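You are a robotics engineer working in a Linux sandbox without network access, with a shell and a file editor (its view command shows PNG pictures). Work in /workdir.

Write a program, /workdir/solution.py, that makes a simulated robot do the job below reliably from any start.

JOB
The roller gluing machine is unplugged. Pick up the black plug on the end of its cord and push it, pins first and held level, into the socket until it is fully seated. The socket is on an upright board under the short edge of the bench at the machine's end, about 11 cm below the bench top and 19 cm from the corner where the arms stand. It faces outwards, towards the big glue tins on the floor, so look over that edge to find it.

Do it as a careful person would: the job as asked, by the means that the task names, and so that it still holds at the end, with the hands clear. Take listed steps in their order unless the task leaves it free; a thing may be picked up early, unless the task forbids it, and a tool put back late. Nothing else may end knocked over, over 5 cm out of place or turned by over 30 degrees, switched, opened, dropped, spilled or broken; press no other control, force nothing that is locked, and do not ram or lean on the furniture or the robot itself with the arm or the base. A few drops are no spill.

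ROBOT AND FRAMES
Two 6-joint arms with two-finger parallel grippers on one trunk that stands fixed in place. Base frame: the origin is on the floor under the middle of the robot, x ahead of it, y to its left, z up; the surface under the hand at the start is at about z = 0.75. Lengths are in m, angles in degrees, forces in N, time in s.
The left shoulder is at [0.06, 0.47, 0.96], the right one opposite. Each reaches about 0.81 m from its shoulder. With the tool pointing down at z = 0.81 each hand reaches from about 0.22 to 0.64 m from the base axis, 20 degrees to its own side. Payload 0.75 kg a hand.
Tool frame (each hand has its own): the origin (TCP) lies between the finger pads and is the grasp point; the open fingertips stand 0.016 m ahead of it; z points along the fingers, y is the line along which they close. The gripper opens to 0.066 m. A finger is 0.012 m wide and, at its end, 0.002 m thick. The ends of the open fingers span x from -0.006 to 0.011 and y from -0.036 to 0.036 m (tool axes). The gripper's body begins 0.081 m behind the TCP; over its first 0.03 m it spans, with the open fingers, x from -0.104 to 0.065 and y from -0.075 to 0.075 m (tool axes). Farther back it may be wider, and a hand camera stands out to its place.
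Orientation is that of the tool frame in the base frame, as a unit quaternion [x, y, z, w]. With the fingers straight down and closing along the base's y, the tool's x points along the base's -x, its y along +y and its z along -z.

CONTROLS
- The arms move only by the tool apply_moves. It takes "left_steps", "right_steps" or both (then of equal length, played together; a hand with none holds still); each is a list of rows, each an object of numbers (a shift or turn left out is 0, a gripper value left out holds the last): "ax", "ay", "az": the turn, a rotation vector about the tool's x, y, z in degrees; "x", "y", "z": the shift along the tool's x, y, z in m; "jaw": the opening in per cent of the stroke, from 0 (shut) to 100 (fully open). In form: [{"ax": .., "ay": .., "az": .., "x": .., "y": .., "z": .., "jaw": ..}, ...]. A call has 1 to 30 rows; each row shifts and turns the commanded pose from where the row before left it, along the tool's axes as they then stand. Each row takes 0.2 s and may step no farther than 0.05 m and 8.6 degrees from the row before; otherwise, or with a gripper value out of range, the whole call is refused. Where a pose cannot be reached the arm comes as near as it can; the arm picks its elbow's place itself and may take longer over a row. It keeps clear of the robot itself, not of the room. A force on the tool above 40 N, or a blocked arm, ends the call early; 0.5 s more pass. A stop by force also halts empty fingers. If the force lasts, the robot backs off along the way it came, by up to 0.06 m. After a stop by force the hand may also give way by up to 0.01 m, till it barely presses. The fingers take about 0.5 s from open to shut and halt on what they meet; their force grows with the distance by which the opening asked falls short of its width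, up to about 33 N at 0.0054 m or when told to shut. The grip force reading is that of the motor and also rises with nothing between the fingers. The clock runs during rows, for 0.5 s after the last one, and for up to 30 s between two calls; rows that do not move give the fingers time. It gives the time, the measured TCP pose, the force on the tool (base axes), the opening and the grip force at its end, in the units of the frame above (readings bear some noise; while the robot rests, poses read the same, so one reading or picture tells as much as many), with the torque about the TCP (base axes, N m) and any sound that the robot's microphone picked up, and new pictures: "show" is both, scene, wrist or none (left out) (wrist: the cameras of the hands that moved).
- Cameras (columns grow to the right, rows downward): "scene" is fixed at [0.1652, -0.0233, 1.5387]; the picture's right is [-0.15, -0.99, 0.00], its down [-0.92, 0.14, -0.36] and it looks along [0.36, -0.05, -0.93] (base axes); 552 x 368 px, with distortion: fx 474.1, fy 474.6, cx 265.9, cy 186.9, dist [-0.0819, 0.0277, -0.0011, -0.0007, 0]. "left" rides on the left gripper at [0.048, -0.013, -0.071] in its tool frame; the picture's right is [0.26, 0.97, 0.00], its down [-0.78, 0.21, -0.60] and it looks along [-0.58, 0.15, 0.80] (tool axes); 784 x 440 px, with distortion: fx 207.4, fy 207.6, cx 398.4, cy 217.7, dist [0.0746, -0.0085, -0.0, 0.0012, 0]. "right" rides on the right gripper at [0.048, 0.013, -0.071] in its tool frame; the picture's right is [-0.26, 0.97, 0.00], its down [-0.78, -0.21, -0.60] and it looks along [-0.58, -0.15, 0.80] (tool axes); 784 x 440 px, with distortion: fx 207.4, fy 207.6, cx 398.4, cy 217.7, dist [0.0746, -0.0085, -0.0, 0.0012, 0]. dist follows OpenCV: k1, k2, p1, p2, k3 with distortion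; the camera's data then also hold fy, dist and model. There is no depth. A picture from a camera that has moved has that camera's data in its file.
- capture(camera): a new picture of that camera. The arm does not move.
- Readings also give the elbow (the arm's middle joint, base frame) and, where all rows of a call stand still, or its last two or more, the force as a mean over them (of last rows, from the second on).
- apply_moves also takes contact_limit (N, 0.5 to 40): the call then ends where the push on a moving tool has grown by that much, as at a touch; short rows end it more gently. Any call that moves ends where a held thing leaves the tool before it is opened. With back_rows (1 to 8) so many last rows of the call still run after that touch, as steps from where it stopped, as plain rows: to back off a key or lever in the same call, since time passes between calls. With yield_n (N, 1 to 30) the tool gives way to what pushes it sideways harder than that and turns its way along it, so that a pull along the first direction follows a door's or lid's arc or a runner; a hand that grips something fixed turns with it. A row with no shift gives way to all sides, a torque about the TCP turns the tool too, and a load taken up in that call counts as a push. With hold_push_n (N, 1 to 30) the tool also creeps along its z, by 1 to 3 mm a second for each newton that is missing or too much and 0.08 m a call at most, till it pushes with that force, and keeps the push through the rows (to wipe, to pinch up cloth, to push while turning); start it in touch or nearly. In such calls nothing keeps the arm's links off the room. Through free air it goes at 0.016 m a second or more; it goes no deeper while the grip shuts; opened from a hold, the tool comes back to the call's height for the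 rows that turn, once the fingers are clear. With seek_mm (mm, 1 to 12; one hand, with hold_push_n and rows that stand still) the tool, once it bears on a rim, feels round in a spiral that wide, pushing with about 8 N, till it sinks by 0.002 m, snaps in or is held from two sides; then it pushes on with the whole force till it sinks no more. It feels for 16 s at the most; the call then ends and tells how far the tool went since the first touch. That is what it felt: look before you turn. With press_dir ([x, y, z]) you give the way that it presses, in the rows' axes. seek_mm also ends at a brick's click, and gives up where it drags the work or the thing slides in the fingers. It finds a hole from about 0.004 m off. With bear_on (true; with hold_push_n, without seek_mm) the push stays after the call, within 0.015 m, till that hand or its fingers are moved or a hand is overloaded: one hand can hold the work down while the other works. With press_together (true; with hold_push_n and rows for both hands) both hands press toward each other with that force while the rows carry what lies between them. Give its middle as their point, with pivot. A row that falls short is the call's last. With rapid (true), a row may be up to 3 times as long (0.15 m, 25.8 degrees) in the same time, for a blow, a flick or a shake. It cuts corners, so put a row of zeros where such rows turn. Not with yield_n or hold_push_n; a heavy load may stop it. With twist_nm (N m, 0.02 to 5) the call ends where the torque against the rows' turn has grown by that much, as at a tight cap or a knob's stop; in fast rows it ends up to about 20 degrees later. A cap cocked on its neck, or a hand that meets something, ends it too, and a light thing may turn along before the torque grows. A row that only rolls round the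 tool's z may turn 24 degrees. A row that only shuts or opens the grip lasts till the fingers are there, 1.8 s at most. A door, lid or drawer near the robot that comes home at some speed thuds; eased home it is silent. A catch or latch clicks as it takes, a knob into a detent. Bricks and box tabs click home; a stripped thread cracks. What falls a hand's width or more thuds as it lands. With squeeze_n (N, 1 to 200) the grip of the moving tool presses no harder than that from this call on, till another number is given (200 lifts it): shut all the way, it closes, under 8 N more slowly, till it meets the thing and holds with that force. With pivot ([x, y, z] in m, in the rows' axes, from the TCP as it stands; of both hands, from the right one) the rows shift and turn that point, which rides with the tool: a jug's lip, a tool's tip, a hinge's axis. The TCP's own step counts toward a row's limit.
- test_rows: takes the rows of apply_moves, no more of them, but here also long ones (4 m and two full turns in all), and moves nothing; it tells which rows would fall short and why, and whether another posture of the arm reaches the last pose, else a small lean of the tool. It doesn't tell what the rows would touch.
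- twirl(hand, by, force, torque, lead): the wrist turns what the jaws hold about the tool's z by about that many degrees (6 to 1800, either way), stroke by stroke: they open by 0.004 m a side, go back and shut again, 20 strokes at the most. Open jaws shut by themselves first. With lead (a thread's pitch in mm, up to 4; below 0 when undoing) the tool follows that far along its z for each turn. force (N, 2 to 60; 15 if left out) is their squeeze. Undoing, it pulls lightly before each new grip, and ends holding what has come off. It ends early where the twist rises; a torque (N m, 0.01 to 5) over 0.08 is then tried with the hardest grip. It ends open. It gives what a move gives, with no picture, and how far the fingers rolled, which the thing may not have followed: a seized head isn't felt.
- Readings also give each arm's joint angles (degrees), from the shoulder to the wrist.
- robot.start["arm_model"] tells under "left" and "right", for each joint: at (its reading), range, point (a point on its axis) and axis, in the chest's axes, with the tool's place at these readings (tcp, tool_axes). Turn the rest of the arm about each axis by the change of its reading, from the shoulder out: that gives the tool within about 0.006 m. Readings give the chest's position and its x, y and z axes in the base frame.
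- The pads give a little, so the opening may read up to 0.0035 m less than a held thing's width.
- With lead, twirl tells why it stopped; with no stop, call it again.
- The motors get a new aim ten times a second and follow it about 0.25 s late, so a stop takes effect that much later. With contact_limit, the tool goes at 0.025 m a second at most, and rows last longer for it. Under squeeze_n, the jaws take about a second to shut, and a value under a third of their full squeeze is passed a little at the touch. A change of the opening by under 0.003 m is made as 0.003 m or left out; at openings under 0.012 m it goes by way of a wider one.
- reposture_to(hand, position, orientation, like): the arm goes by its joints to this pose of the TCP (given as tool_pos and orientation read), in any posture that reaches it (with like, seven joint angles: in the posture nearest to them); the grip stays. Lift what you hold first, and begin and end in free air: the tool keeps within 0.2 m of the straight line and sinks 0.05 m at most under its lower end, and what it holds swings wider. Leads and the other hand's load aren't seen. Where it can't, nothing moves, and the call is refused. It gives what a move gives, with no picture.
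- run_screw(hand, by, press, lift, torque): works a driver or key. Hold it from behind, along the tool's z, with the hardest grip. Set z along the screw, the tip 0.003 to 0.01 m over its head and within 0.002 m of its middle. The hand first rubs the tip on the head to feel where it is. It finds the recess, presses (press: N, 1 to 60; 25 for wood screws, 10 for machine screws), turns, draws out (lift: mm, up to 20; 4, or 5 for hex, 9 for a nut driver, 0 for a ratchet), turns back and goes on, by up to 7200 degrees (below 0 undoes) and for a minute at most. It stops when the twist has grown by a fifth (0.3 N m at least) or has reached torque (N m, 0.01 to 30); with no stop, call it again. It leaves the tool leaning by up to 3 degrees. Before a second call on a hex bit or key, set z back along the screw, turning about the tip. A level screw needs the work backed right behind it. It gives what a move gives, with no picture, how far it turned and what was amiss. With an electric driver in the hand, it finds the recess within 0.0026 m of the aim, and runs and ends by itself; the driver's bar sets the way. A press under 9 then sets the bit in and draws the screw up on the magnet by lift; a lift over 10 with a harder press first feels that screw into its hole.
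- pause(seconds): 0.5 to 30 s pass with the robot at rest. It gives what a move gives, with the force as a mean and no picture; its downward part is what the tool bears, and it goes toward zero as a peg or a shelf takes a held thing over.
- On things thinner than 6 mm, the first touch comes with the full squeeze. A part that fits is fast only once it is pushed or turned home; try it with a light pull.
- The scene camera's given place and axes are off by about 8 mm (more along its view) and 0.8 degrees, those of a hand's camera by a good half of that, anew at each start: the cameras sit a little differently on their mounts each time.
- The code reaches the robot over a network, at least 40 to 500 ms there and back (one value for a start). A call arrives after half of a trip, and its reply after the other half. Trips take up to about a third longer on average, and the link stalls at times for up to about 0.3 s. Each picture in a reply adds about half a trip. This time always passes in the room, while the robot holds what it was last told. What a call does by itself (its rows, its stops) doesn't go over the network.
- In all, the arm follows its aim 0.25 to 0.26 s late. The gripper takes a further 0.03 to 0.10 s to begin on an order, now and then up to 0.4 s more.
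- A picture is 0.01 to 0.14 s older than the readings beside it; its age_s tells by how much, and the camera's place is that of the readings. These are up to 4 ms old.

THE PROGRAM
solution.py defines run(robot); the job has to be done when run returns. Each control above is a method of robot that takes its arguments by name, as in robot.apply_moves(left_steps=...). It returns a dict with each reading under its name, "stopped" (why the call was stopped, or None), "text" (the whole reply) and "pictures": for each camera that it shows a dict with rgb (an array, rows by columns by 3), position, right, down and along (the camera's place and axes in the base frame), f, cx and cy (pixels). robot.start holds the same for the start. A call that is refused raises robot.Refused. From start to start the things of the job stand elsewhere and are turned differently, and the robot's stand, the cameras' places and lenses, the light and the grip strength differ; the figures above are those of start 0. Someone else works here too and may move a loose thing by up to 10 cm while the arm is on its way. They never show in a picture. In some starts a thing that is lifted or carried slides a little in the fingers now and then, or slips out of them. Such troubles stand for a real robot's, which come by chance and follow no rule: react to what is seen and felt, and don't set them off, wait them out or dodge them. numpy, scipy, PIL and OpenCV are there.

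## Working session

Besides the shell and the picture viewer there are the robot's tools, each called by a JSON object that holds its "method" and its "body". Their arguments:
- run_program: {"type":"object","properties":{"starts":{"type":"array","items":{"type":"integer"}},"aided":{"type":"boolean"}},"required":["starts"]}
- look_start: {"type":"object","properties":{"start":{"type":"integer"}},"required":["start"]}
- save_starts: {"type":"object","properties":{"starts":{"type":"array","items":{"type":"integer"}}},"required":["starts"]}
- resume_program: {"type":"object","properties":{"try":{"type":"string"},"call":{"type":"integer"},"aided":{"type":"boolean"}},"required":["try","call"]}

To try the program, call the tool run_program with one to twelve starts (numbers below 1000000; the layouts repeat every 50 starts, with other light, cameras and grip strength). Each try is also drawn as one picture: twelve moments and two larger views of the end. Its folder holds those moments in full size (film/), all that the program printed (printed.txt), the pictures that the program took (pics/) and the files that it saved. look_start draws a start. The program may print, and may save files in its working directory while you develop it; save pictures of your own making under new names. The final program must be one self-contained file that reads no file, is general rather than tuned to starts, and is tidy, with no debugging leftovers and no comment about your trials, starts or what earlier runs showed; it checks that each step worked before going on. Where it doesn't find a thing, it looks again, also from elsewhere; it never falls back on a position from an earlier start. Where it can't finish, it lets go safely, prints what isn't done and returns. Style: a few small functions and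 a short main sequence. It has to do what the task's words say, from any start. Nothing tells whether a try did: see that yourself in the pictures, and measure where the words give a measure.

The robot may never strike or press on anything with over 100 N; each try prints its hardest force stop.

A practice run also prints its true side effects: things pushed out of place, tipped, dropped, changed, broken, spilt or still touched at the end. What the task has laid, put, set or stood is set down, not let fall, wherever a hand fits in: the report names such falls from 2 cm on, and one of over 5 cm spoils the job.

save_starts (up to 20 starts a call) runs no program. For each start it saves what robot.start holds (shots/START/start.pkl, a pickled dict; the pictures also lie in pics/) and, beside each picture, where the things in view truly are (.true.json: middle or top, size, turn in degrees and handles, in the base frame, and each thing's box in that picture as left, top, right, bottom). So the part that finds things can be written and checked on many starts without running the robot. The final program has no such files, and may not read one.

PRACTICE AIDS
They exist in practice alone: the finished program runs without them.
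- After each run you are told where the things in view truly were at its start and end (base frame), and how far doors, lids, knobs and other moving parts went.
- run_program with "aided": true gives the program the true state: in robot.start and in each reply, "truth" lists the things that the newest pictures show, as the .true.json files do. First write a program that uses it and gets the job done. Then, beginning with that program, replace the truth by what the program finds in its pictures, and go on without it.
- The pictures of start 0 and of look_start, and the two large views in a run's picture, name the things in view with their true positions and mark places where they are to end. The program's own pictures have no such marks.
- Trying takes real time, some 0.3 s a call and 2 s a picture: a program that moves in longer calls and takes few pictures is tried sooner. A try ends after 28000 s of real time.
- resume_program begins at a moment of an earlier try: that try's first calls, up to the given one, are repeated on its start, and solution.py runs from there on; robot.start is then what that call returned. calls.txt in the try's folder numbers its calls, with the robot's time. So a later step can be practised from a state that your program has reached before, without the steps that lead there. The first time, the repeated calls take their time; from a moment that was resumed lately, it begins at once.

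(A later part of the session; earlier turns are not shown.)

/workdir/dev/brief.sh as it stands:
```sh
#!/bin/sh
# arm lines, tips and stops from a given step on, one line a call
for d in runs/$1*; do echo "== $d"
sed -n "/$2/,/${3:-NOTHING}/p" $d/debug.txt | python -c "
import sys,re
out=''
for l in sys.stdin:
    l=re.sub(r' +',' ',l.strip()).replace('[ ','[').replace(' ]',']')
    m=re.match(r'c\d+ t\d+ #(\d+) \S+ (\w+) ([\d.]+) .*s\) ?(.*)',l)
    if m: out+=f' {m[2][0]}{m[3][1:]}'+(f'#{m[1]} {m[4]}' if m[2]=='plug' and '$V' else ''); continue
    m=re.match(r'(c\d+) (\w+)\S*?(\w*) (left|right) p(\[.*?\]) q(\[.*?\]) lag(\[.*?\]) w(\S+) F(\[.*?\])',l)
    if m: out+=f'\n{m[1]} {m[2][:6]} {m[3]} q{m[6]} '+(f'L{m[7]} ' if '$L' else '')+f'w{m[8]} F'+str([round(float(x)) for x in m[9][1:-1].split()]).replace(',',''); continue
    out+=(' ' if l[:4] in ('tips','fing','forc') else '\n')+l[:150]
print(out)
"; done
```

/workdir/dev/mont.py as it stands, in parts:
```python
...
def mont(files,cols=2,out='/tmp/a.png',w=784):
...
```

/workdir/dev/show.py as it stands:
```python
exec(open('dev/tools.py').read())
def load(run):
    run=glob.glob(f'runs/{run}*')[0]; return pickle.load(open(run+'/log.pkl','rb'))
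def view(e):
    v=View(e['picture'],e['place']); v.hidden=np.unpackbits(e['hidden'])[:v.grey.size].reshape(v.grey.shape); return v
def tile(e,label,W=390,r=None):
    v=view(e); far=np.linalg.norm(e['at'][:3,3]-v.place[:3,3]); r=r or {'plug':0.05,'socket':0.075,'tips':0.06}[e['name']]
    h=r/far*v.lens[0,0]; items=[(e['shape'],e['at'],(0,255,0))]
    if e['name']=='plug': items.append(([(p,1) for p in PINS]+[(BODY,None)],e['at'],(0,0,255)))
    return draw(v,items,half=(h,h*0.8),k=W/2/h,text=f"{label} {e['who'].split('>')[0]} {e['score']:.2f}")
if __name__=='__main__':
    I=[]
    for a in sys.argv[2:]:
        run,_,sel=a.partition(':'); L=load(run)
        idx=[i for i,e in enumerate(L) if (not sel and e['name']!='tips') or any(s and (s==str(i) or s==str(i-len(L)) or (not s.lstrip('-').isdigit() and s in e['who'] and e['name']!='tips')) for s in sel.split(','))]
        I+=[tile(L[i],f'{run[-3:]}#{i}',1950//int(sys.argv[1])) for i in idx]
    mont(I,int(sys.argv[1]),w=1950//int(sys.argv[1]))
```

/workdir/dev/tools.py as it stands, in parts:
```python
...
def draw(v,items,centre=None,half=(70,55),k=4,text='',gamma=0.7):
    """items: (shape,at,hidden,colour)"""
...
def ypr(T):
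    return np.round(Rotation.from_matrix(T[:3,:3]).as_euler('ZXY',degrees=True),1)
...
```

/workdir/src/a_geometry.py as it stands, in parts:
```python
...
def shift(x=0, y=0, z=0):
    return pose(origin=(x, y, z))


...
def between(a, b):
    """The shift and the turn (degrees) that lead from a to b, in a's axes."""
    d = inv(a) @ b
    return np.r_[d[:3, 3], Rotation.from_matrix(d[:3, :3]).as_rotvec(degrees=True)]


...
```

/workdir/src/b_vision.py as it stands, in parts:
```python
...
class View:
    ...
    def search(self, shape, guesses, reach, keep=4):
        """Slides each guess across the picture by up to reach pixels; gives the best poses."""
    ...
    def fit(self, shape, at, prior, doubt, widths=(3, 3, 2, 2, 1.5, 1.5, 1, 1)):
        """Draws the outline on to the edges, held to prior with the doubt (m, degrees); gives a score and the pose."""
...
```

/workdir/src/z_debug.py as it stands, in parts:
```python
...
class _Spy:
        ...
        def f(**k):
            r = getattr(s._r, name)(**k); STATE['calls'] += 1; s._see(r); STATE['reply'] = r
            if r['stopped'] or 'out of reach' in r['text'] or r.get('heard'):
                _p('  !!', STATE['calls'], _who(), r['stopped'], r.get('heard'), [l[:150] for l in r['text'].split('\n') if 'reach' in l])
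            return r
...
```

```bash
cd /workdir; dev/brief.sh "023_start[159]" "start_pins" | cut -c1-150; for s in 2 3 4; do echo == $s; grep -v "^  File\|^    \|Traceback" runs/023_start$s/debug.txt | tail -9 | cut -c1-200; done
```

```text
== runs/023_start1

c34 start_ reach q[40.8 57.7 85. 96. 14.4 -111.9] w9.6 F[-7 7 10] p.81 s.85 tips [0.7 -0.3 7.6 -0.3 -0.8 0.2] T8/91
c36 start_ reach q[41.1 57.9 84.3 93.8 14.3 -109.6] w9.6 F[-8 10 10] p.79 s.83 tips [-0.7 0.6 4.4 -0.2 0.1 0.4] T5/90
c38 start_ reach q[41.4 58.1 83.9 94.5 13.7 -110.3] w9.6 F[-7 8 10] p.81 s.82 tips [1. -0.4 2.3 -0.5 -0.8 -0.5] T3/90
c40 start_ reach q[41.6 58.2 83.8 95.3 13.8 -111.5] w9.6 F[-8 8 11] p.80 s.80 tips [-0.6 0.3 0.7 -1.2 -0.3 -0.9] T1/90
c42 start_ reach q[41.8 58.4 83.1 92. 13.4 -108.5] w9.6 F[-8 9 10] p.82 s.79 tips [0.1 0.2 -1. -0.8 0.2 -1.3] T-1/90
c44 start_ reach q[41.9 58.6 82.9 93.2 13.4 -106.9] w9.6 F[-8 11 10] p.83 s.80 tips [0.9 0.7 -3.4 -1. -2. 0.5] T-3/91
c46 start_ reach q[42.1 58.8 82.5 92.8 13.3 -108.] w9.6 F[-9 12 11] p.85 s.79 tips [0.3 1. -5. -0.4 -0.1 -0.3] T-5/90
c48 start_ reach q[42.1 58.9 82.2 91.7 13.3 -107.2] w9.6 F[-11 14 12] p.84 s.81 tips [0.7 1.2 -6.3 -0.1 -0. 0.] T-6/90
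c50 start_ reach q[42.5 59.1 81.8 92.2 12.7 -107.2] w9.6 F[-10 13 16] p.84 s.81 tips [0.8 1. -7.9 0.8 -0. 0.4] T-7/89
c52 start_ reach q[42.6 59.1 81.6 92.2 12.6 -106.6] w9.6 F[-10 14 14] p.82 s.81 tips [1.1 1.5 -10.5 1.9 -0.3 1.2] T-9/89
c54 let_go relax q[42.7 59.1 81.6 93.1 12.6 -107.9] w9.6 F[3 -2 -6]
c55 let_go grip q[42.6 59.2 81.5 92.7 12.7 -107.3] w29.5 F[1 0 1]
c56 let_go reach q[40.1 52.4 91.7 92.3 14.6 -109.8] w29.5 F[8 -9 -13]
c57 press_ reach q[38.5 57.9 86.7 83.4 14.6 -136.6] w65.5 F[-10 7 11] s.81 tips 0.78 [0.8 2.2 -11.6 -0.1 -1.2 0.8] T-9/93
c59 press_ reach q[41. 61.2 82.5 88.1 13.3 -139.1] w65.5 F[-7 8 12] s.75 tips 0.7 [0.3 1.4 -10.6 -0.4 -0.3 1.] T-9/93
c61 press_ grip q[41.3 61.3 82.4 87.8 12.9 -138.7] w0.0 F[-6 7 10]
c62 press_ reach q[41.2 61.6 81.8 88.6 12.9 -139.4] w0.0 F[-6 7 12]
c63 press_ press q[41.4 61.7 81.6 87. 13.1 -138.3] w0.0 F[-1 7 -6] finger 6 [-1.4 0.1 33.8 1.1 0.2 1.6]
c64 press_ press q[41.7 61.5 81.2 86.6 13.1 -137.6] w0.0 F[0 12 -6] finger 12 [-0.5 -4.1 29. 0.6 0.3 1.3]
!! 65 press_home>press>drive None snap []
c65 press_ press q[41.8 61.6 80.2 85.9 13.2 -136.4] w0.0 F[0 20 -4] finger 18 [2.7 -8.7 23.7 -0. 0.2 1.]
c66 press_ relax q[41.8 61.6 80.3 85.5 13.3 -136.] w0.0 F[-4 2 2]
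c67 press_ reach q[39.9 57.8 85.9 84.9 14.4 -137.7] w0.0 F[9 -9 -14]
c68 press_ grip q[39.9 57.7 86. 86.9 14.4 -140.] w65.8 F[2 -1 -1] s.81 tips 0.67 [0.4 0.3 -19.6 -0.4 0.4 1.] T-19/91
== runs/023_start5

c34 start_ reach q[37.4 59. 82.6 94.2 21.6 -111.3] w9.5 F[-9 8 9] p.72 s.79 tips [-0.7 0.2 6.2 -0.3 0.1 0.3] T8/91
c36 start_ reach q[37.9 59.1 82.1 93.3 20.4 -110.1] w9.5 F[-9 8 8] p.73 s.80 tips [0.5 0.1 3.9 0.3 -0.1 -0.2] T5/90
c38 start_ reach q[38. 59.2 81.8 93.5 20.7 -109.7] w9.5 F[-8 6 8] p.73 s.77 tips [0.2 -1.4 1.5 0.3 -0.9 0.3] T3/91
c40 start_ reach q[38.1 59.7 80.8 92.4 21.1 -109.] w9.5 F[-10 7 7] p.75 s.77 tips [0.6 -0.8 -1.5 0.4 -0.4 -0.3] T0/91
c42 start_ reach q[38.1 60.1 80.2 92.1 21.2 -108.8] w9.5 F[-12 9 9] p.77 s.76 tips [1.6 2.2 -4.7 1.6 0.3 -0.2] T-2/91
c44 start_ reach q[38.2 60.4 79.9 92.4 21.9 -108.7] w9.5 F[-7 7 7] p.78 s.78 tips [0.3 1.8 -5.9 2.4 -0.7 1.] T-4/91
c46 start_ reach q[37.8 60.8 79.4 92.9 23.1 -109.3] w9.5 F[-13 10 9] p.79 s.79 tips [0.6 2.2 -7.6 1.6 -0.6 1.2] T-6/91
c48 start_ reach q[37.7 61.1 78.9 92.3 23.6 -109.2] w9.5 F[-14 13 11] p.78 s.80 tips [0.7 2. -8.4 1. 0.1 1.] T-7/91
c50 let_go relax q[37.8 61.1 78.8 91.6 23.6 -108.2] w9.5 F[-6 3 -1]
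c51 let_go grip q[37.8 61.1 78.9 92.4 23.4 -108.8] w29.4 F[-1 2 -2]
c52 let_go reach q[34.9 54.4 89. 92.1 26.3 -111.6] w29.4 F[10 -10 -12]
c53 press_ reach q[36.3 58.6 85.5 86.2 18.7 -135.9] w65.5 F[-9 8 9] s.84 tips 0.76 [1.1 2.5 -10.4 -0.1 -1.5 0.7] T-7/93
c55 press_ reach q[38.5 61.5 81.6 89.5 16.8 -137.8] w65.5 F[-9 9 11] s.83 tips 0.72 [1.7 2.3 -9.5 -0.3 -2.2 0.8] T-7/93
c57 press_ grip q[38.5 61.6 81.4 89.8 16.8 -138.] w0.0 F[-6 6 9]
c58 press_ reach q[39. 62.1 80.8 90.4 16.2 -137.9] w0.0 F[-8 9 10]
c59 press_ press q[39.1 61.6 80.5 89.4 16.1 -136.9] w0.0 F[-1 7 -7] finger 6 [1.2 -5.2 33.5 0.9 0.1 1.1]
c60 press_ press q[39.4 61.6 80.1 91.2 16. -138.1] w0.0 F[1 14 -6] finger 12 [2.5 -8.6 28.5 0.1 -0.1 0.7]
c61 press_ press q[39.3 61.7 79.2 91.4 15.9 -138.1] w0.0 F[0 23 -5] finger 18 [7.6 -13.1 24.9 -0.6 -0.3 0.2]
c62 press_ press q[38.8 61.6 78.2 90.5 15.7 -137.1] w0.0 F[0 31 -3] finger 24 [16.4 -19.5 24.1 -1. -0.8 -0.6]
c63 press_ press q[40.2 61.1 77.2 89.7 16.3 -136.9] w0.0 F[3 23 -10] finger 30 [8.4 -28.1 6.2 -1.8 1.5 -1.4]
!! 64 press_home>press>drive stopped in row 3 (left hand): the force on the tool passed its limit at 40 N (the readings are from after the stop); the 
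c64 press_ press q[40. 61.7 76.1 88.8 15.9 -136.4] w0.4 F[-10 41 -1] finger 36 [14.7 -27.9 6.4 -1.7 1.4 -2.1]
c65 press_ relax q[40. 61.7 76.1 88.7 15.9 -136.] w0.0 F[4 -4 -8]
c66 press_ reach q[38.2 57.3 82.8 89.8 17.5 -138.6] w0.0 F[9 -10 -14]
c67 press_ grip q[38. 57.2 82.8 88.6 17.9 -137.4] w65.9 F[9 -9 -13] s.80 tips 0.79 [0.5 1. -19.9 -0.7 -0.3 0.3] T-18/90
== runs/023_start9

c40 start_ reach q[41.6 69.8 56.3 42.4 22. -62.8] w9.5 F[-13 12 11] p.83 s.84 tips [1.8 -1.4 5.7 -1.2 -0.2 -1.] T6/91
c42 start_ reach q[42.5 69.8 57. 39.4 20. -59.3] w9.5 F[18 -12 -17] p.83 s.85 tips [-0.3 1.2 4.7 -0.2 -1.1 -1.2] T5/91
c44 start_ reach q[42.8 69.5 57.2 38.7 19.2 -58.8] w9.5 F[18 -13 -16] p.84 s.83 tips [0.7 -1.5 2.8 -0.7 -1. -2.1] T3/91
c46 start_ reach q[43.1 69.4 57.5 38.2 18.1 -58.1] w9.5 F[17 -12 -17] p.83 s.83 tips [1.1 -1.2 2.4 -0.7 -1.4 -2.8] T2/91
c48 start_ reach q[43.5 69.3 58.4 39.3 16.3 -57.8] w9.5 F[3 -1 4] p.84 s.83 tips [0.6 0.2 1.3 -1.4 -2.7 -2.7] T1/91
c50 start_ reach q[43.6 69.5 57.7 37.8 17.3 -56.8] w9.5 F[-14 13 10] p.82 s.82 tips [-1.1 1.3 -0.2 -0.5 -2. -2.2] T0/91
c52 start_ reach q[43.6 69.5 57.7 37.8 17.3 -57.1] w9.5 F[-9 11 9] p.82 s.82 tips [-1.8 1.2 0.1 -0.8 -1.8 -2.4] T0/91
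c54 start_ reach q[43.3 69.6 57.6 38.5 17.9 -58.4] w9.5 F[-13 11 8] p.83 s.84 tips [-1.3 2. 1.9 -0.4 -1.6 -2.5] T2/90
c56 start_ reach q[43. 69.6 57.3 38.5 18.8 -58.3] w9.5 F[-14 10 8] p.81 s.83 tips [-1. 0.7 2.8 -0.7 -1.3 -1.9] T3/90
c58 start_ reach q[43.5 69.5 57.9 38.1 17.1 -58.4] w9.5 F[4 -3 2] p.83 s.83 tips [-0.2 2. 1.9 -0.1 -1.7 -3.1] T2/90
c60 start_ reach q[43.1 69.6 57.3 38.4 18.8 -58.1] w9.5 F[-16 11 9] p.82 s.84 tips [-0.6 0. 2.1 -0.2 -1.6 -1.4] T2/90
c62 start_ reach q[43.2 69.6 56.8 37.2 18.2 -56.8] w9.5 F[6 -3 -12] p.84 s.83 tips [2.4 -2.5 0.1 -0.3 -2. -2.3] T0/90
c64 start_ reach q[43.3 69.5 57.2 38.1 17.9 -57.6] w9.5 F[19 -13 -16] p.84 s.81 tips [0.9 -1.7 -0.1 -0.6 -2.3 -2.4] T0/91
c66 start_ reach q[43.9 69.4 57.8 36.9 16.5 -56.7] w9.5 F[18 -11 -18] p.86 s.81 tips [0. -0.1 -2.4 0.8 -2.3 -3.1] T-1/90
c68 start_ reach q[44.2 69.3 58.6 37.1 14.8 -57.9] w9.5 F[-6 8 10] p.85 s.82 tips [-0.2 1.2 -0.3 -0.1 -1.9 -4.8] T-1/90
c70 start_ reach q[44.1 69.4 58.1 37.8 15.4 -57.] w9.5 F[-15 10 11] p.86 s.81 tips [0.4 -0.1 -1.9 -0.6 -3.4 -3.5] T-2/90
c72 start_ reach q[44.3 69.6 57.9 37.3 15.1 -56.8] w9.5 F[-12 14 13] p.85 s.81 tips [0.8 0.6 -3.8 1.9 -4.1 -2.4] T-3/89
c74 start_ reach q[44. 69.7 57.2 37.4 16.3 -58.] w9.5 F[-14 10 10] p.85 s.81 tips [0.2 0.9 -3.4 3.1 -2.9 -1.7] T-3/88
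c76 start_ reach q[44. 69.4 57.7 37.9 16.1 -58.5] w9.4 F[16 -12 -18] p.85 s.81 tips [0.4 -0.2 -1.7 3.7 -3.9 -1.2] T-1/87
c78 start_ reach q[43.9 69.5 58. 40.5 15.4 -61.4] w9.4 F[-14 12 11] p.85 s.83 tips [2.2 1.3 0.9 5.4 -6.5 -0.2] T0/84
c80 start_ reach q[43.2 69.8 56.4 41.1 18.7 -63.8] w9.5 F[-15 10 11] p.83 s.82 tips [0.6 0. 0.3 5.8 -3.9 0.3] T0/84
c82 start_ reach q[43.5 69.8 57. 43.3 17.5 -66.] w9.4 F[19 -13 -19] p.84 s.81 tips [0.3 0.7 -2.5 6.8 -3.9 -0.1] T-2/84
c84 start_ reach q[43.4 69.6 57.6 45.8 17.1 -68.3] w9.5 F[15 -14 -18] p.84 s.81 tips [0.6 0.3 -1.4 5.9 -4.1 -0.2] T-2/85
c86 start_ reach q[43.7 69.6 57.9 47.2 16.2 -69.7] w9.5 F[18 -11 -18] p.84 s.82 tips [0.4 0.6 -2.8 5.9 -4.6 -0.6] T-3/84
c88 start_ reach q[43.4 69.3 58.1 47.5 16.6 -70.4] w9.5 F[7 -6 -15] p.83 s.82 tips [0.9 -0.7 -0.9 7. -4.8 -0.3] T0/84
c90 start_ reach q[43.2 69.9 57.4 49.4 17.3 -71.9] w9.5 F[-16 13 14] p.82 s.81 tips [1. 2.1 -1.2 8.3 -4.9 1.1] T-1/82
c92 start_ reach q[42.7 68.9 57.9 51.4 18. -74.3] w9.5 F[14 -12 -16] p.83 s.84 tips [3.3 -6.4 0.3 9.2 -3.8 1.4] T0/81
c94 start_ reach q[42.4 69.5 58.2 55.3 18.4 -77.8] w9.5 F[-4 2 5] p.81 s.84 tips [0.4 0.3 2. 8.3 -4. 2.4] T2/81
c96 start_ reach q[42.7 69.6 58.3 57.3 17.9 -80.2] w9.5 F[4 -1 3] p.83 s.82 tips [-0.5 0.3 -0.7 8.2 -4.2 1.5] T-1/82
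c98 start_ reach q[43. 69.5 58.8 59.5 16.7 -82.7] w9.5 F[14 -8 -16] p.84 s.82 tips [0.1 0.2 -1.7 8.9 -4.6 0.6] T-2/82
Traceback (most recent call last):
File "solution.py", line 648, in run
try: _run(_Spy(robot))
~~~~^^^^^^^^^^^^^
File "solution.py", line 597, in run
plug, socket = start_pins(left, *bring_to_socket(left, held, socket))
~~~~~~~~~~^^^^^^^^^^^^^^^^^^^^^^^^^^^^^^^^^^^^^^^^^^^^
File "solution.py", line 543, in start_pins
raise Trouble("the pins did not find the holes")
<run_path>.Trouble: the pins did not find the holes

== 2
c11 t22 #11 pick_up plug 0.60 at [483.4 -27.4 767.5] [88.1 -1.2 -2.8] d [-1.4  2.1  0.8  2.8  0.2 -1. ] (0.1s) T[475. -37. 771.] y89.0 t0
  c12 pick_up>grip right p[476.5 -27.9 774.3] q[ 52.3  54.6  60.6 -22.5  50.6  65.9] lag[ 0.1  0.4  0.1  0.1 -0.2  0.2] w33.8 F[-11.4 -15.3   4.1] {'jaw': 0, 'rest': 2}
  c13 pick_up>go>reach right p[473.6 -30.9 794.3] q[ 52.4  52.5  60.6 -21.6  53.8  64.7] lag[ 0.  -2.3 -0.1  0.4 -0.1 -0.3] w33.8 F[ 1.2  0.5 -9.3] {'stride': 0.015}
  c14 pick_up>reach right p[389.7 -43.  830.2] q[ 46.2  38.6  79.   20.9  53.2 -69.5] lag[-0.2 -1.8  0.4  0.7 -0.2 -0.9] w33.8 F[15.5 15.5 -4.5] {'stride': 0.02}
  c15 hand_over>go>reach left p[389.3  60.1 864.9] q[ 34.8  32.5 100.8  79.   49.4  95.1] lag[ 0.2 -2.2  0.8 -0.5 -0.9  0.4] w66.0 F[13.5 -8.4 -8. ] 
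c16 t31 #12 hand_over>look tips 0.65 at [387.7  59.3 864.3] [ 104.1   29.2 -129.7] d [-0.1  1.1  1.2 -0.1 -0.   0.2] (0.2s) 
c16 t31 #13 hand_over plug 0.45 at [406.2 -50.6 846.5] [-174.6    6.5   -2.8] d [-14.2  18.1  26.2   6.3  -3.5  -9. ] (0.6s) T[394. -56. 830.] y-165.0 t2
<run_path>.Trouble: the left hand does not see the plug

== 3
c4 t8 #4 find_plug plug 0.69 at [465.4 -62.1 773.4] [-51.5  51.9  -5.5] d [  1.4   1.9  -1.6  46.1 -28.1 -50.3] (0.1s) T[443. -60. 766.] y-55.0 t45
c4 t8 #5 find_plug plug 0.33 at [712.6  72.  771.1] [142.9  10.9   0. ] d [ -7.4  -0.   -3.9   4.5  13.6 142.4] (0.1s) T[443. -60. 766.] y-55.0 t45
c4 t8 #6 find_plug plug 0.32 at [647.2  69.8 773.3] [-103.2   -3.6    0.2] d [  -6.8    5.8   -1.7   -2.4    3.4 -103.2] (0.1s) T[443. -60. 766.] y-55.0 t45
c4 t8 #7 find_plug plug 0.38 at [198.1 -52.2 776.2] [-9.1 41.7 -7. ] d [  0.1   7.8   1.2  41.1 -10.  -11.2] (0.1s) T[443. -60. 766.] y-55.0 t45
  c5 pick_up>go>reach right p[443.2 -70.8 854.6] q[ 49.3  33.8  83.4 -12.9  43.1  22.5] lag[ 0.   0.7 -0.4 -0.2 -0.6 -0. ] w66.0 F[ -8.8 -11.1   2.5] {'jaw': 100}
c6 t15 #8 pick_up>look tips 0.77 at [445.3 -67.5 851.2] [ 34.   -3.5 157.9] d [-1.6  1.5  4.3  0.1  0.  -0.1] (0.3s) 
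c6 t15 #9 pick_up plug 0.44 at [445.7 -66.3 765.4] [-45.3  70.1 -10.6] d [ -8.  -17.4  10.1  18.4   0.4   0.5] (1.1s) T[443. -60. 766.] y-55.0 t45
<run_path>.Trouble: the plug is not where it was seen

== 4
  !! 7 pick_up>go>reach>drive stopped in row 12 (right hand): the force on the tool passed its limit at 40 N (the readings are from after the stop); the commanded pose is now the measured one None []
  c7 pick_up>go>reach right p[518.4 -81.3 823.4] q[ 32.2  62.6  35.3  25.1  81.7 -44.9] lag[0. 0. 0. 0. 0. 0.] w66.0 F[-26.3 -15.9  -1. ] 
c8 t24 #7 pick_up plug 0.77 at [515.3 -56.4 787.4] [-131.1   -5.2   -0.5] d [-0.2  4.1  3.4  1.1 -1.2 -2.1] (0.1s) T[511. -56. 771.] y-125.0 t1
  c9 pick_up>go>reach right p[521.4 -64.4 794.9] q[32.2 60.7 46.5 32.2 66.9 63.1] lag[-0.3 -1.9  0.9 -0.4 -0.5  1.7] w66.0 F[26.1 17.7 -5.5] {'stride': 0.015}
  c10 pick_up>go>reach right p[521.7 -66.7 793.4] q[32.1 60.6 46.8 31.5 66.8 63.9] lag[-0.5 -1.8  0.7 -0.6 -0.2  1. ] w66.0 F[28.9 19.9 -5.9] {'stride': 0.015}
c11 t31 #8 pick_up plug 0.87 at [513.4 -66.8 787.4] [-143.6   -0.8   -1.1] d [  9.1   5.4   0.4   4.2   0.1 -12.5] (0.1s) T[507. -63. 771.] y-138.0 t4
  c12 pick_up>grip right p[521.9 -68.3 792.5] q[32.1 60.6 46.9 31.3 66.8 63.7] lag[-0.4 -1.8  0.6 -0.4 -0.2  1.2] w40.6 F[21.8 15.7 -1.3] {'jaw': 0, 'rest': 2}
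<run_path>.Trouble: the plug was not gripped
```

```bash
cd /workdir && ls runs/023_start4/film | head -20; python dev/show.py 5 023_start2:pick_up,hand_over 023_start3:4,pick_up 023_start4:pick_up
```

```text
00_0s.png
01_8s.png
02_8s.png
03_11s.png
04_11s.png
05_17s.png
06_17s.png
07_23s.png
08_23s.png
09_29s.png
10_29s.png
11_34s.png
```

View /tmp/a.png

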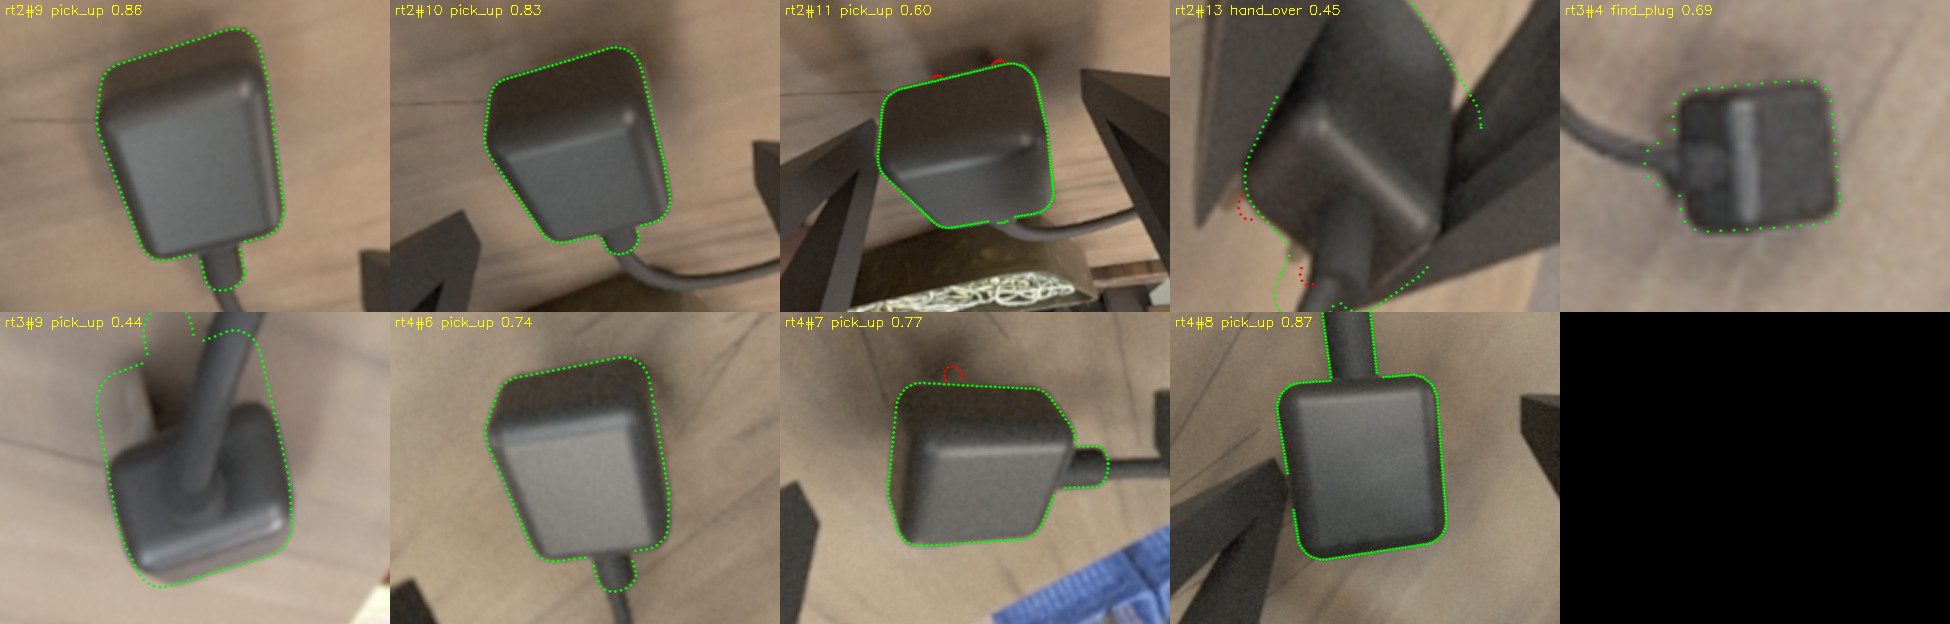

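View /workdir/runs/023_start4/film.png

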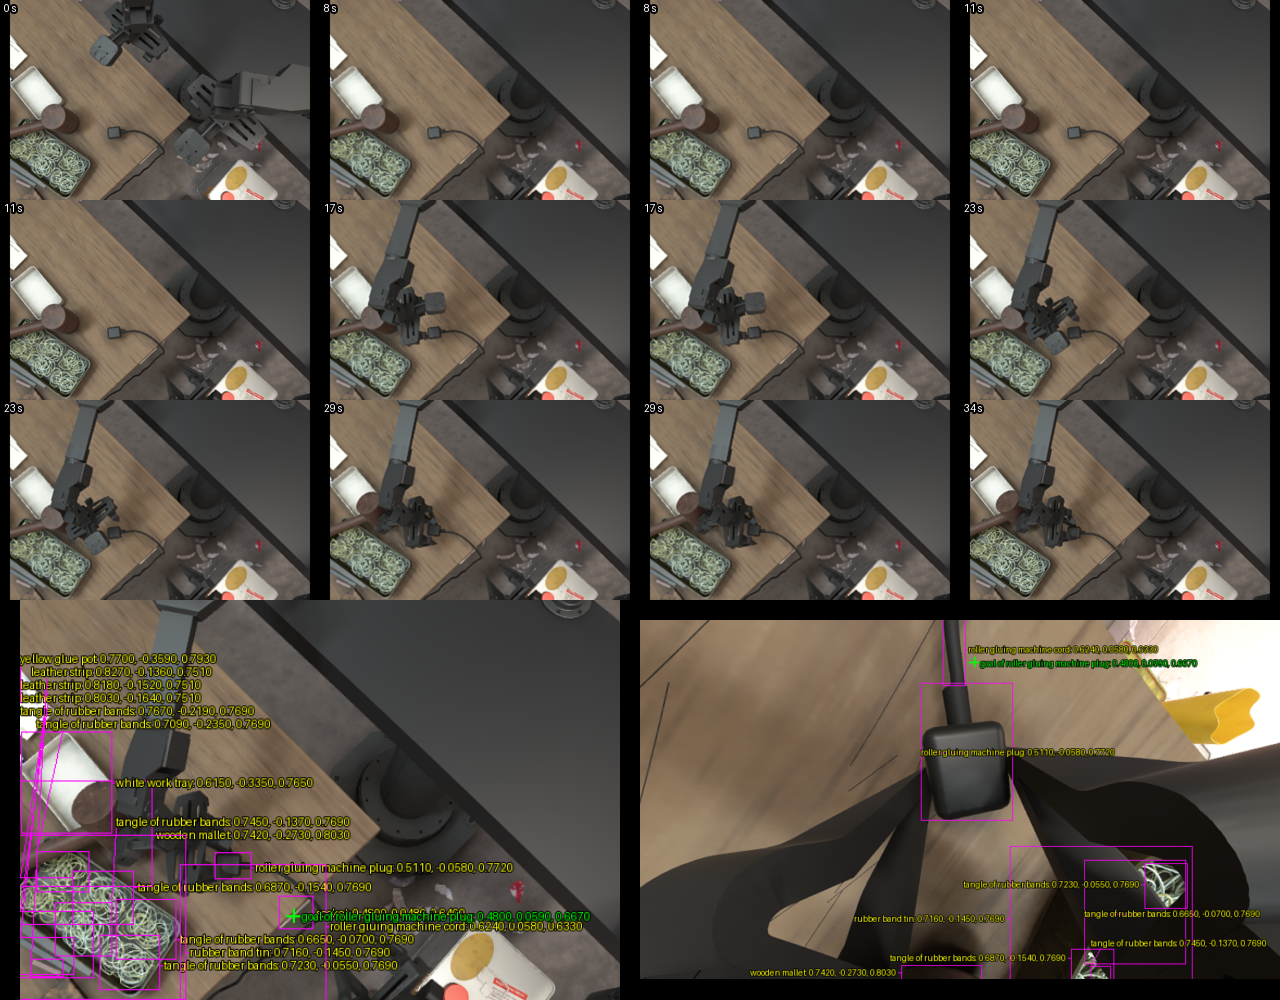

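```bash
cd /workdir && cat > /tmp/t.py <<'E'
exec(open('dev/show.py').read().split("if __name__")[0])
np.set_printoptions(precision=1)
I=[]
for run,i in (('023_start3',9),('023_start2',13)):
    e=load(run)[i]; v=view(e); (spread,doubt,turns),k=e['args']; guess=e['guess']; shape=e['shape']
    sight = guess[:3, 3] - v.place[:3, 3]; far = np.linalg.norm(sight)
    depths = 0.03 * np.arange(-int(spread / far / 0.03), int(spread / far / 0.03) + 1)
    guesses = [shift(*sight * depth) @ guess @ other for depth in depths for other in turns]
    starts = v.search(shape, guesses, 2 * np.ceil(0.6 * spread / far * v.lens[0, 0]), keep=60)
    fits=[v.fit(shape, at, at, [spread] * 3 + list(doubt)) for at in starts]
    print(run,far,len(guesses),[round(float(f[0]),2) for f in fits])
    b=max(fits,key=lambda f:f[0]); print(between(guess,b[1])*(1e3,1e3,1e3,1,1,1),b[1][:3,3]*1000,ypr(b[1]))
    I.append(draw(v,[(shape,guess,(0,0,255)),(shape,b[1],(0,255,0))],half=(130,100),k=3))
mont(I,2,w=780)
E
python /tmp/t.py; sed -n 1,14p runs/023_start3/debug.txt | cut -c1-180 | head -6;  grep "#9\|#10" runs/023_start2/debug.txt | cut -c1-180
```

```text
023_start3 0.16336406073319873 135 [0.44, 0.4, 0.42, 0.35, 0.41, 0.34, 0.47, 0.34, 0.37, 0.44, 0.42, 0.38, 0.34, 0.38, 0.39, 0.38, 0.42, 0.38, 0.41, 0.39, 0.41, 0.48, 0.42, 0.42, 0.47, 0.42, 0.41, 0.41, 0.25, 0.34, 0.41, 0.28, 0.25, 0.34, 0.34, 0.41, 0.24, 0.38, 0.41, 0.28, 0.26, 0.39, 0.3, 0.36, 0.28, 0.25, 0.42, 0.42, 0.36, 0.47, 0.42, 0.48, 0.24, 0.45, 0.41, 0.47, 0.41, 0.42, 0.47, 0.47]
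[ -7.3 -16.8   9.1  27.5  -2.4   3.9] [447.1 -66.3 765.3] [-19.5  77.  -37.7]
023_start2 0.18017111001692118 117 [0.45, 0.38, 0.41, 0.42, 0.44, 0.35, 0.38, 0.36, 0.37, 0.36, 0.38, 0.38, 0.33, 0.34, 0.36, 0.33, 0.4, 0.31, 0.37, 0.39, 0.33, 0.32, 0.33, 0.36, 0.33, 0.37, 0.35, 0.5, 0.34, 0.37, 0.34, 0.37, 0.34, 0.51, 0.5, 0.29, 0.37, 0.37, 0.5, 0.33, 0.36, 0.35, 0.28, 0.4, 0.42, 0.32, 0.29, 0.28, 0.37, 0.39, 0.34, 0.51, 0.38, 0.41, 0.32, 0.33, 0.26, 0.39, 0.34, 0.41]
[-19.7  10.9  31.8  -6.3  -6.   -3.9] [409.7 -42.3 852.1] [-169.9   -6.    -6. ]
  c1 reach right p[ 329.9 -450.  1005.7] q[  3.8 -16.6 118.    0.6  77.1   3.4] lag[ 0.1 -1.   0.4 -0.7 -0.3  0.5] w66.0 F[13.3  1.1  4.2] 
  c2 find_socket>go>reach left p[452.8 167.8 745.7] q[15.5 57.1 93.3 87.1 69.2 67. ] lag[-0.5  0.7  0.7  0.2 -0.6 -0.2] w66.0 F[ 3.6 -0.3  3.6] 
c3 t8 #0 find_socket>look tips 0.64 at [459.7 168.6 749.1] [  96.    33.2 -113. ] d [ 6.5 -3.3 -3.  -0.3  0.1  0.4] (0.3s) 
c3 t8 #1 find_socket socket 0.85 at [481.6   5.5 646.8] [-163.5  -88.5 -163.1] d [ 0.3  2.3 -2.8 -1.4  0.4 -0.4] (0.1s) 
c3 t8 #2 find_socket socket 0.85 at [481.6   5.1 646.6] [-163.9  -88.7 -163.4] d [-0.6 -4.3  6.9 -1.3  0.4 -0.4] (0.1s) 
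c3 t8 #3 find_socket socket 0.85 at [481.6   5.1 646.5] [-163.5  -88.7 -163. ] d [ -0.1 -10.4  17.5  -1.2   0.5  -0.4] (0.1s) 
c6 t15 #9 pick_up plug 0.86 at [487.5 -25.2 765.3] [87.8 -3.6 -1.8] d [11.1  6.6 -9.9 -5.3 -1.8  0.3] (1.2s) T[475. -37. 771.] y89.0 t0
c8 t19 #10 pick_up plug 0.83 at [485.5 -26.  766.8] [88.9 -4.  -3. ] d [-0.8  1.8  1.7 -0.3 -1.2  1.1] (0.1s) T[475. -37. 771.] y89.0 t0
```

View /tmp/a.png

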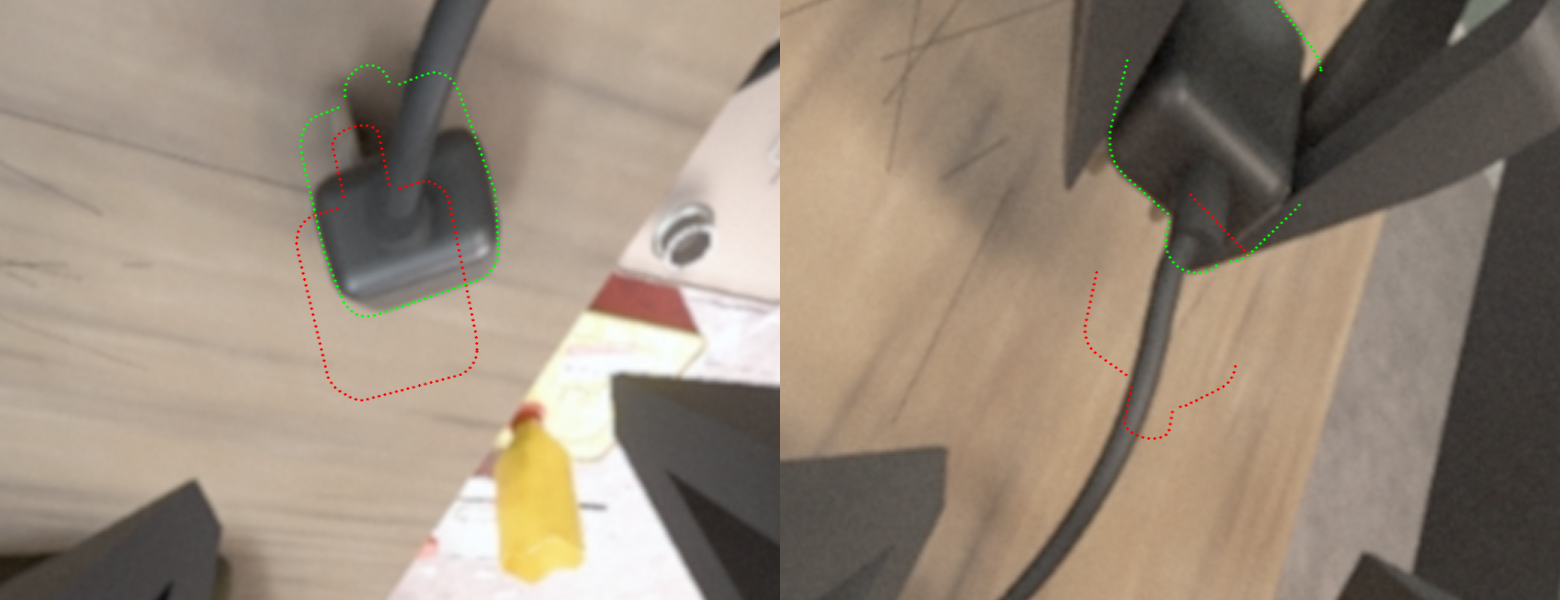

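```bash
cd /workdir && cat > /tmp/t.py <<'E'
exec(open('dev/tools.py').read())
for s in range(30):
    T={}
    for f in glob.glob(f'shots/{s}/pics/*.true.json'):
        d=json.load(open(f)); d=d if isinstance(d,list) else d.get('things',d)
        for t in d: T[t['name']]=t
    p=T['roller gluing machine plug']; m=T.get('wooden mallet'); k=np.array(m['centre'][:2])-(0.264,-0.314)
    print(s,p['centre'],p['yaw'],p['tilt'],'rel',(np.array(p['centre'][:2])-k).round(3), end=' | ' if s%2==0 else '\n')
print(p); print(m)
E
python /tmp/t.py
```

```text
0 [0.467, -0.085, 0.77] -4.0 21 rel [-0.064 -0.083] | 1 [0.493, -0.085, 0.771] -123.0 4 rel [ 0.013 -0.083]
2 [0.475, -0.037, 0.771] 89.0 0 rel [ 0.045 -0.085] | 3 [0.443, -0.06, 0.766] -55.0 45 rel [-0.037 -0.058]
4 [0.511, -0.056, 0.771] -125.0 1 rel [ 0.031 -0.104] | 5 [0.492, -0.132, 0.771] 168.0 0 rel [ 0.012 -0.13 ]
6 [0.482, -0.089, 0.771] 101.0 0 rel [ 0.002 -0.087] | 7 [0.447, -0.17, 0.771] 151.0 5 rel [ 0.017 -0.168]
8 [0.396, -0.041, 0.766] -54.0 45 rel [-0.084 -0.039] | 9 [0.523, -0.135, 0.771] -85.0 6 rel [-0.008 -0.083]
10 [0.326, -0.178, 0.769] 14.0 27 rel [-0.104 -0.126] | 11 [0.457, -0.192, 0.77] 68.0 25 rel [ 0.027 -0.14 ]
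12 [0.452, -0.167, 0.771] 116.0 14 rel [ 0.022 -0.165] | 13 [0.396, -0.082, 0.771] -163.0 1 rel [-0.085 -0.13 ]
14 [0.483, -0.047, 0.771] 91.0 0 rel [ 0.002 -0.045] | 15 [0.377, -0.032, 0.769] 8.0 27 rel [-0.103 -0.03 ]
16 [0.519, -0.174, 0.771] 170.0 3 rel [-0.011 -0.172] | 17 [0.393, -0.076, 0.771] -167.0 5 rel [-0.037 -0.074]Traceback (most recent call last):
  File "/tmp/t.py", line 7, in <module>
    p=T['roller gluing machine plug']; m=T.get('wooden mallet'); k=np.array(m['centre'][:2])-(0.264,-0.314)
                                                                            ~^^^^^^^^^^
TypeError: 'NoneType' object is not subscriptable
```

```bash
cd /workdir && cat > /tmp/t.py <<'E'
exec(open('dev/tools.py').read())
for s in range(18,30):
    T={}
    for f in glob.glob(f'shots/{s}/pics/*.true.json'):
        d=json.load(open(f)); d=d if isinstance(d,list) else d.get('things',d)
        for t in d: T[t['name']]=t
    p=T.get('roller gluing machine plug'); m=T.get('wooden mallet') or m
    print(s,p and (p['centre'],p['yaw'],p['tilt']), end=' | ' if s%2==0 else '\n')
print(p); print(m)
E
sed -i 's/^for s in/m=None\nfor s in/' /tmp/t.py; python /tmp/t.py
```

```text
18 ([0.445, 0.02, 0.771], 49.0, 1) | 19 ([0.42, -0.109, 0.771], -99.0, 4)
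20 ([0.31, -0.077, 0.769], -84.0, 30) | 21 ([0.469, -0.149, 0.771], 87.0, 4)
22 ([0.427, -0.121, 0.769], 57.0, 27) | 23 ([0.505, -0.136, 0.769], 46.0, 28)
24 ([0.39, -0.097, 0.771], 95.0, 2) | 25 ([0.415, -0.074, 0.771], 102.0, 0)
26 ([0.494, -0.135, 0.771], -157.0, 7) | 27 ([0.378, -0.165, 0.77], 64.0, 27)
28 ([0.326, -0.056, 0.769], 26.0, 29) | 29 ([0.557, -0.243, 0.771], 115.0, 9)
{'name': 'roller gluing machine plug', 'centre': [0.557, -0.243, 0.771], 'size': [0.036, 0.04, 0.043], 'yaw': 115.0, 'tilt': 9, 'foot_top_z': [0.747, 0.796]}
{'name': 'wooden mallet', 'centre': [0.794, -0.366, 0.804], 'size': [0.399, 0.078, 0.12], 'yaw': 151.0, 'tilt': 3, 'foot_top_z': [0.733, 0.874], 'box': [167, 251, 208, 284]}
```

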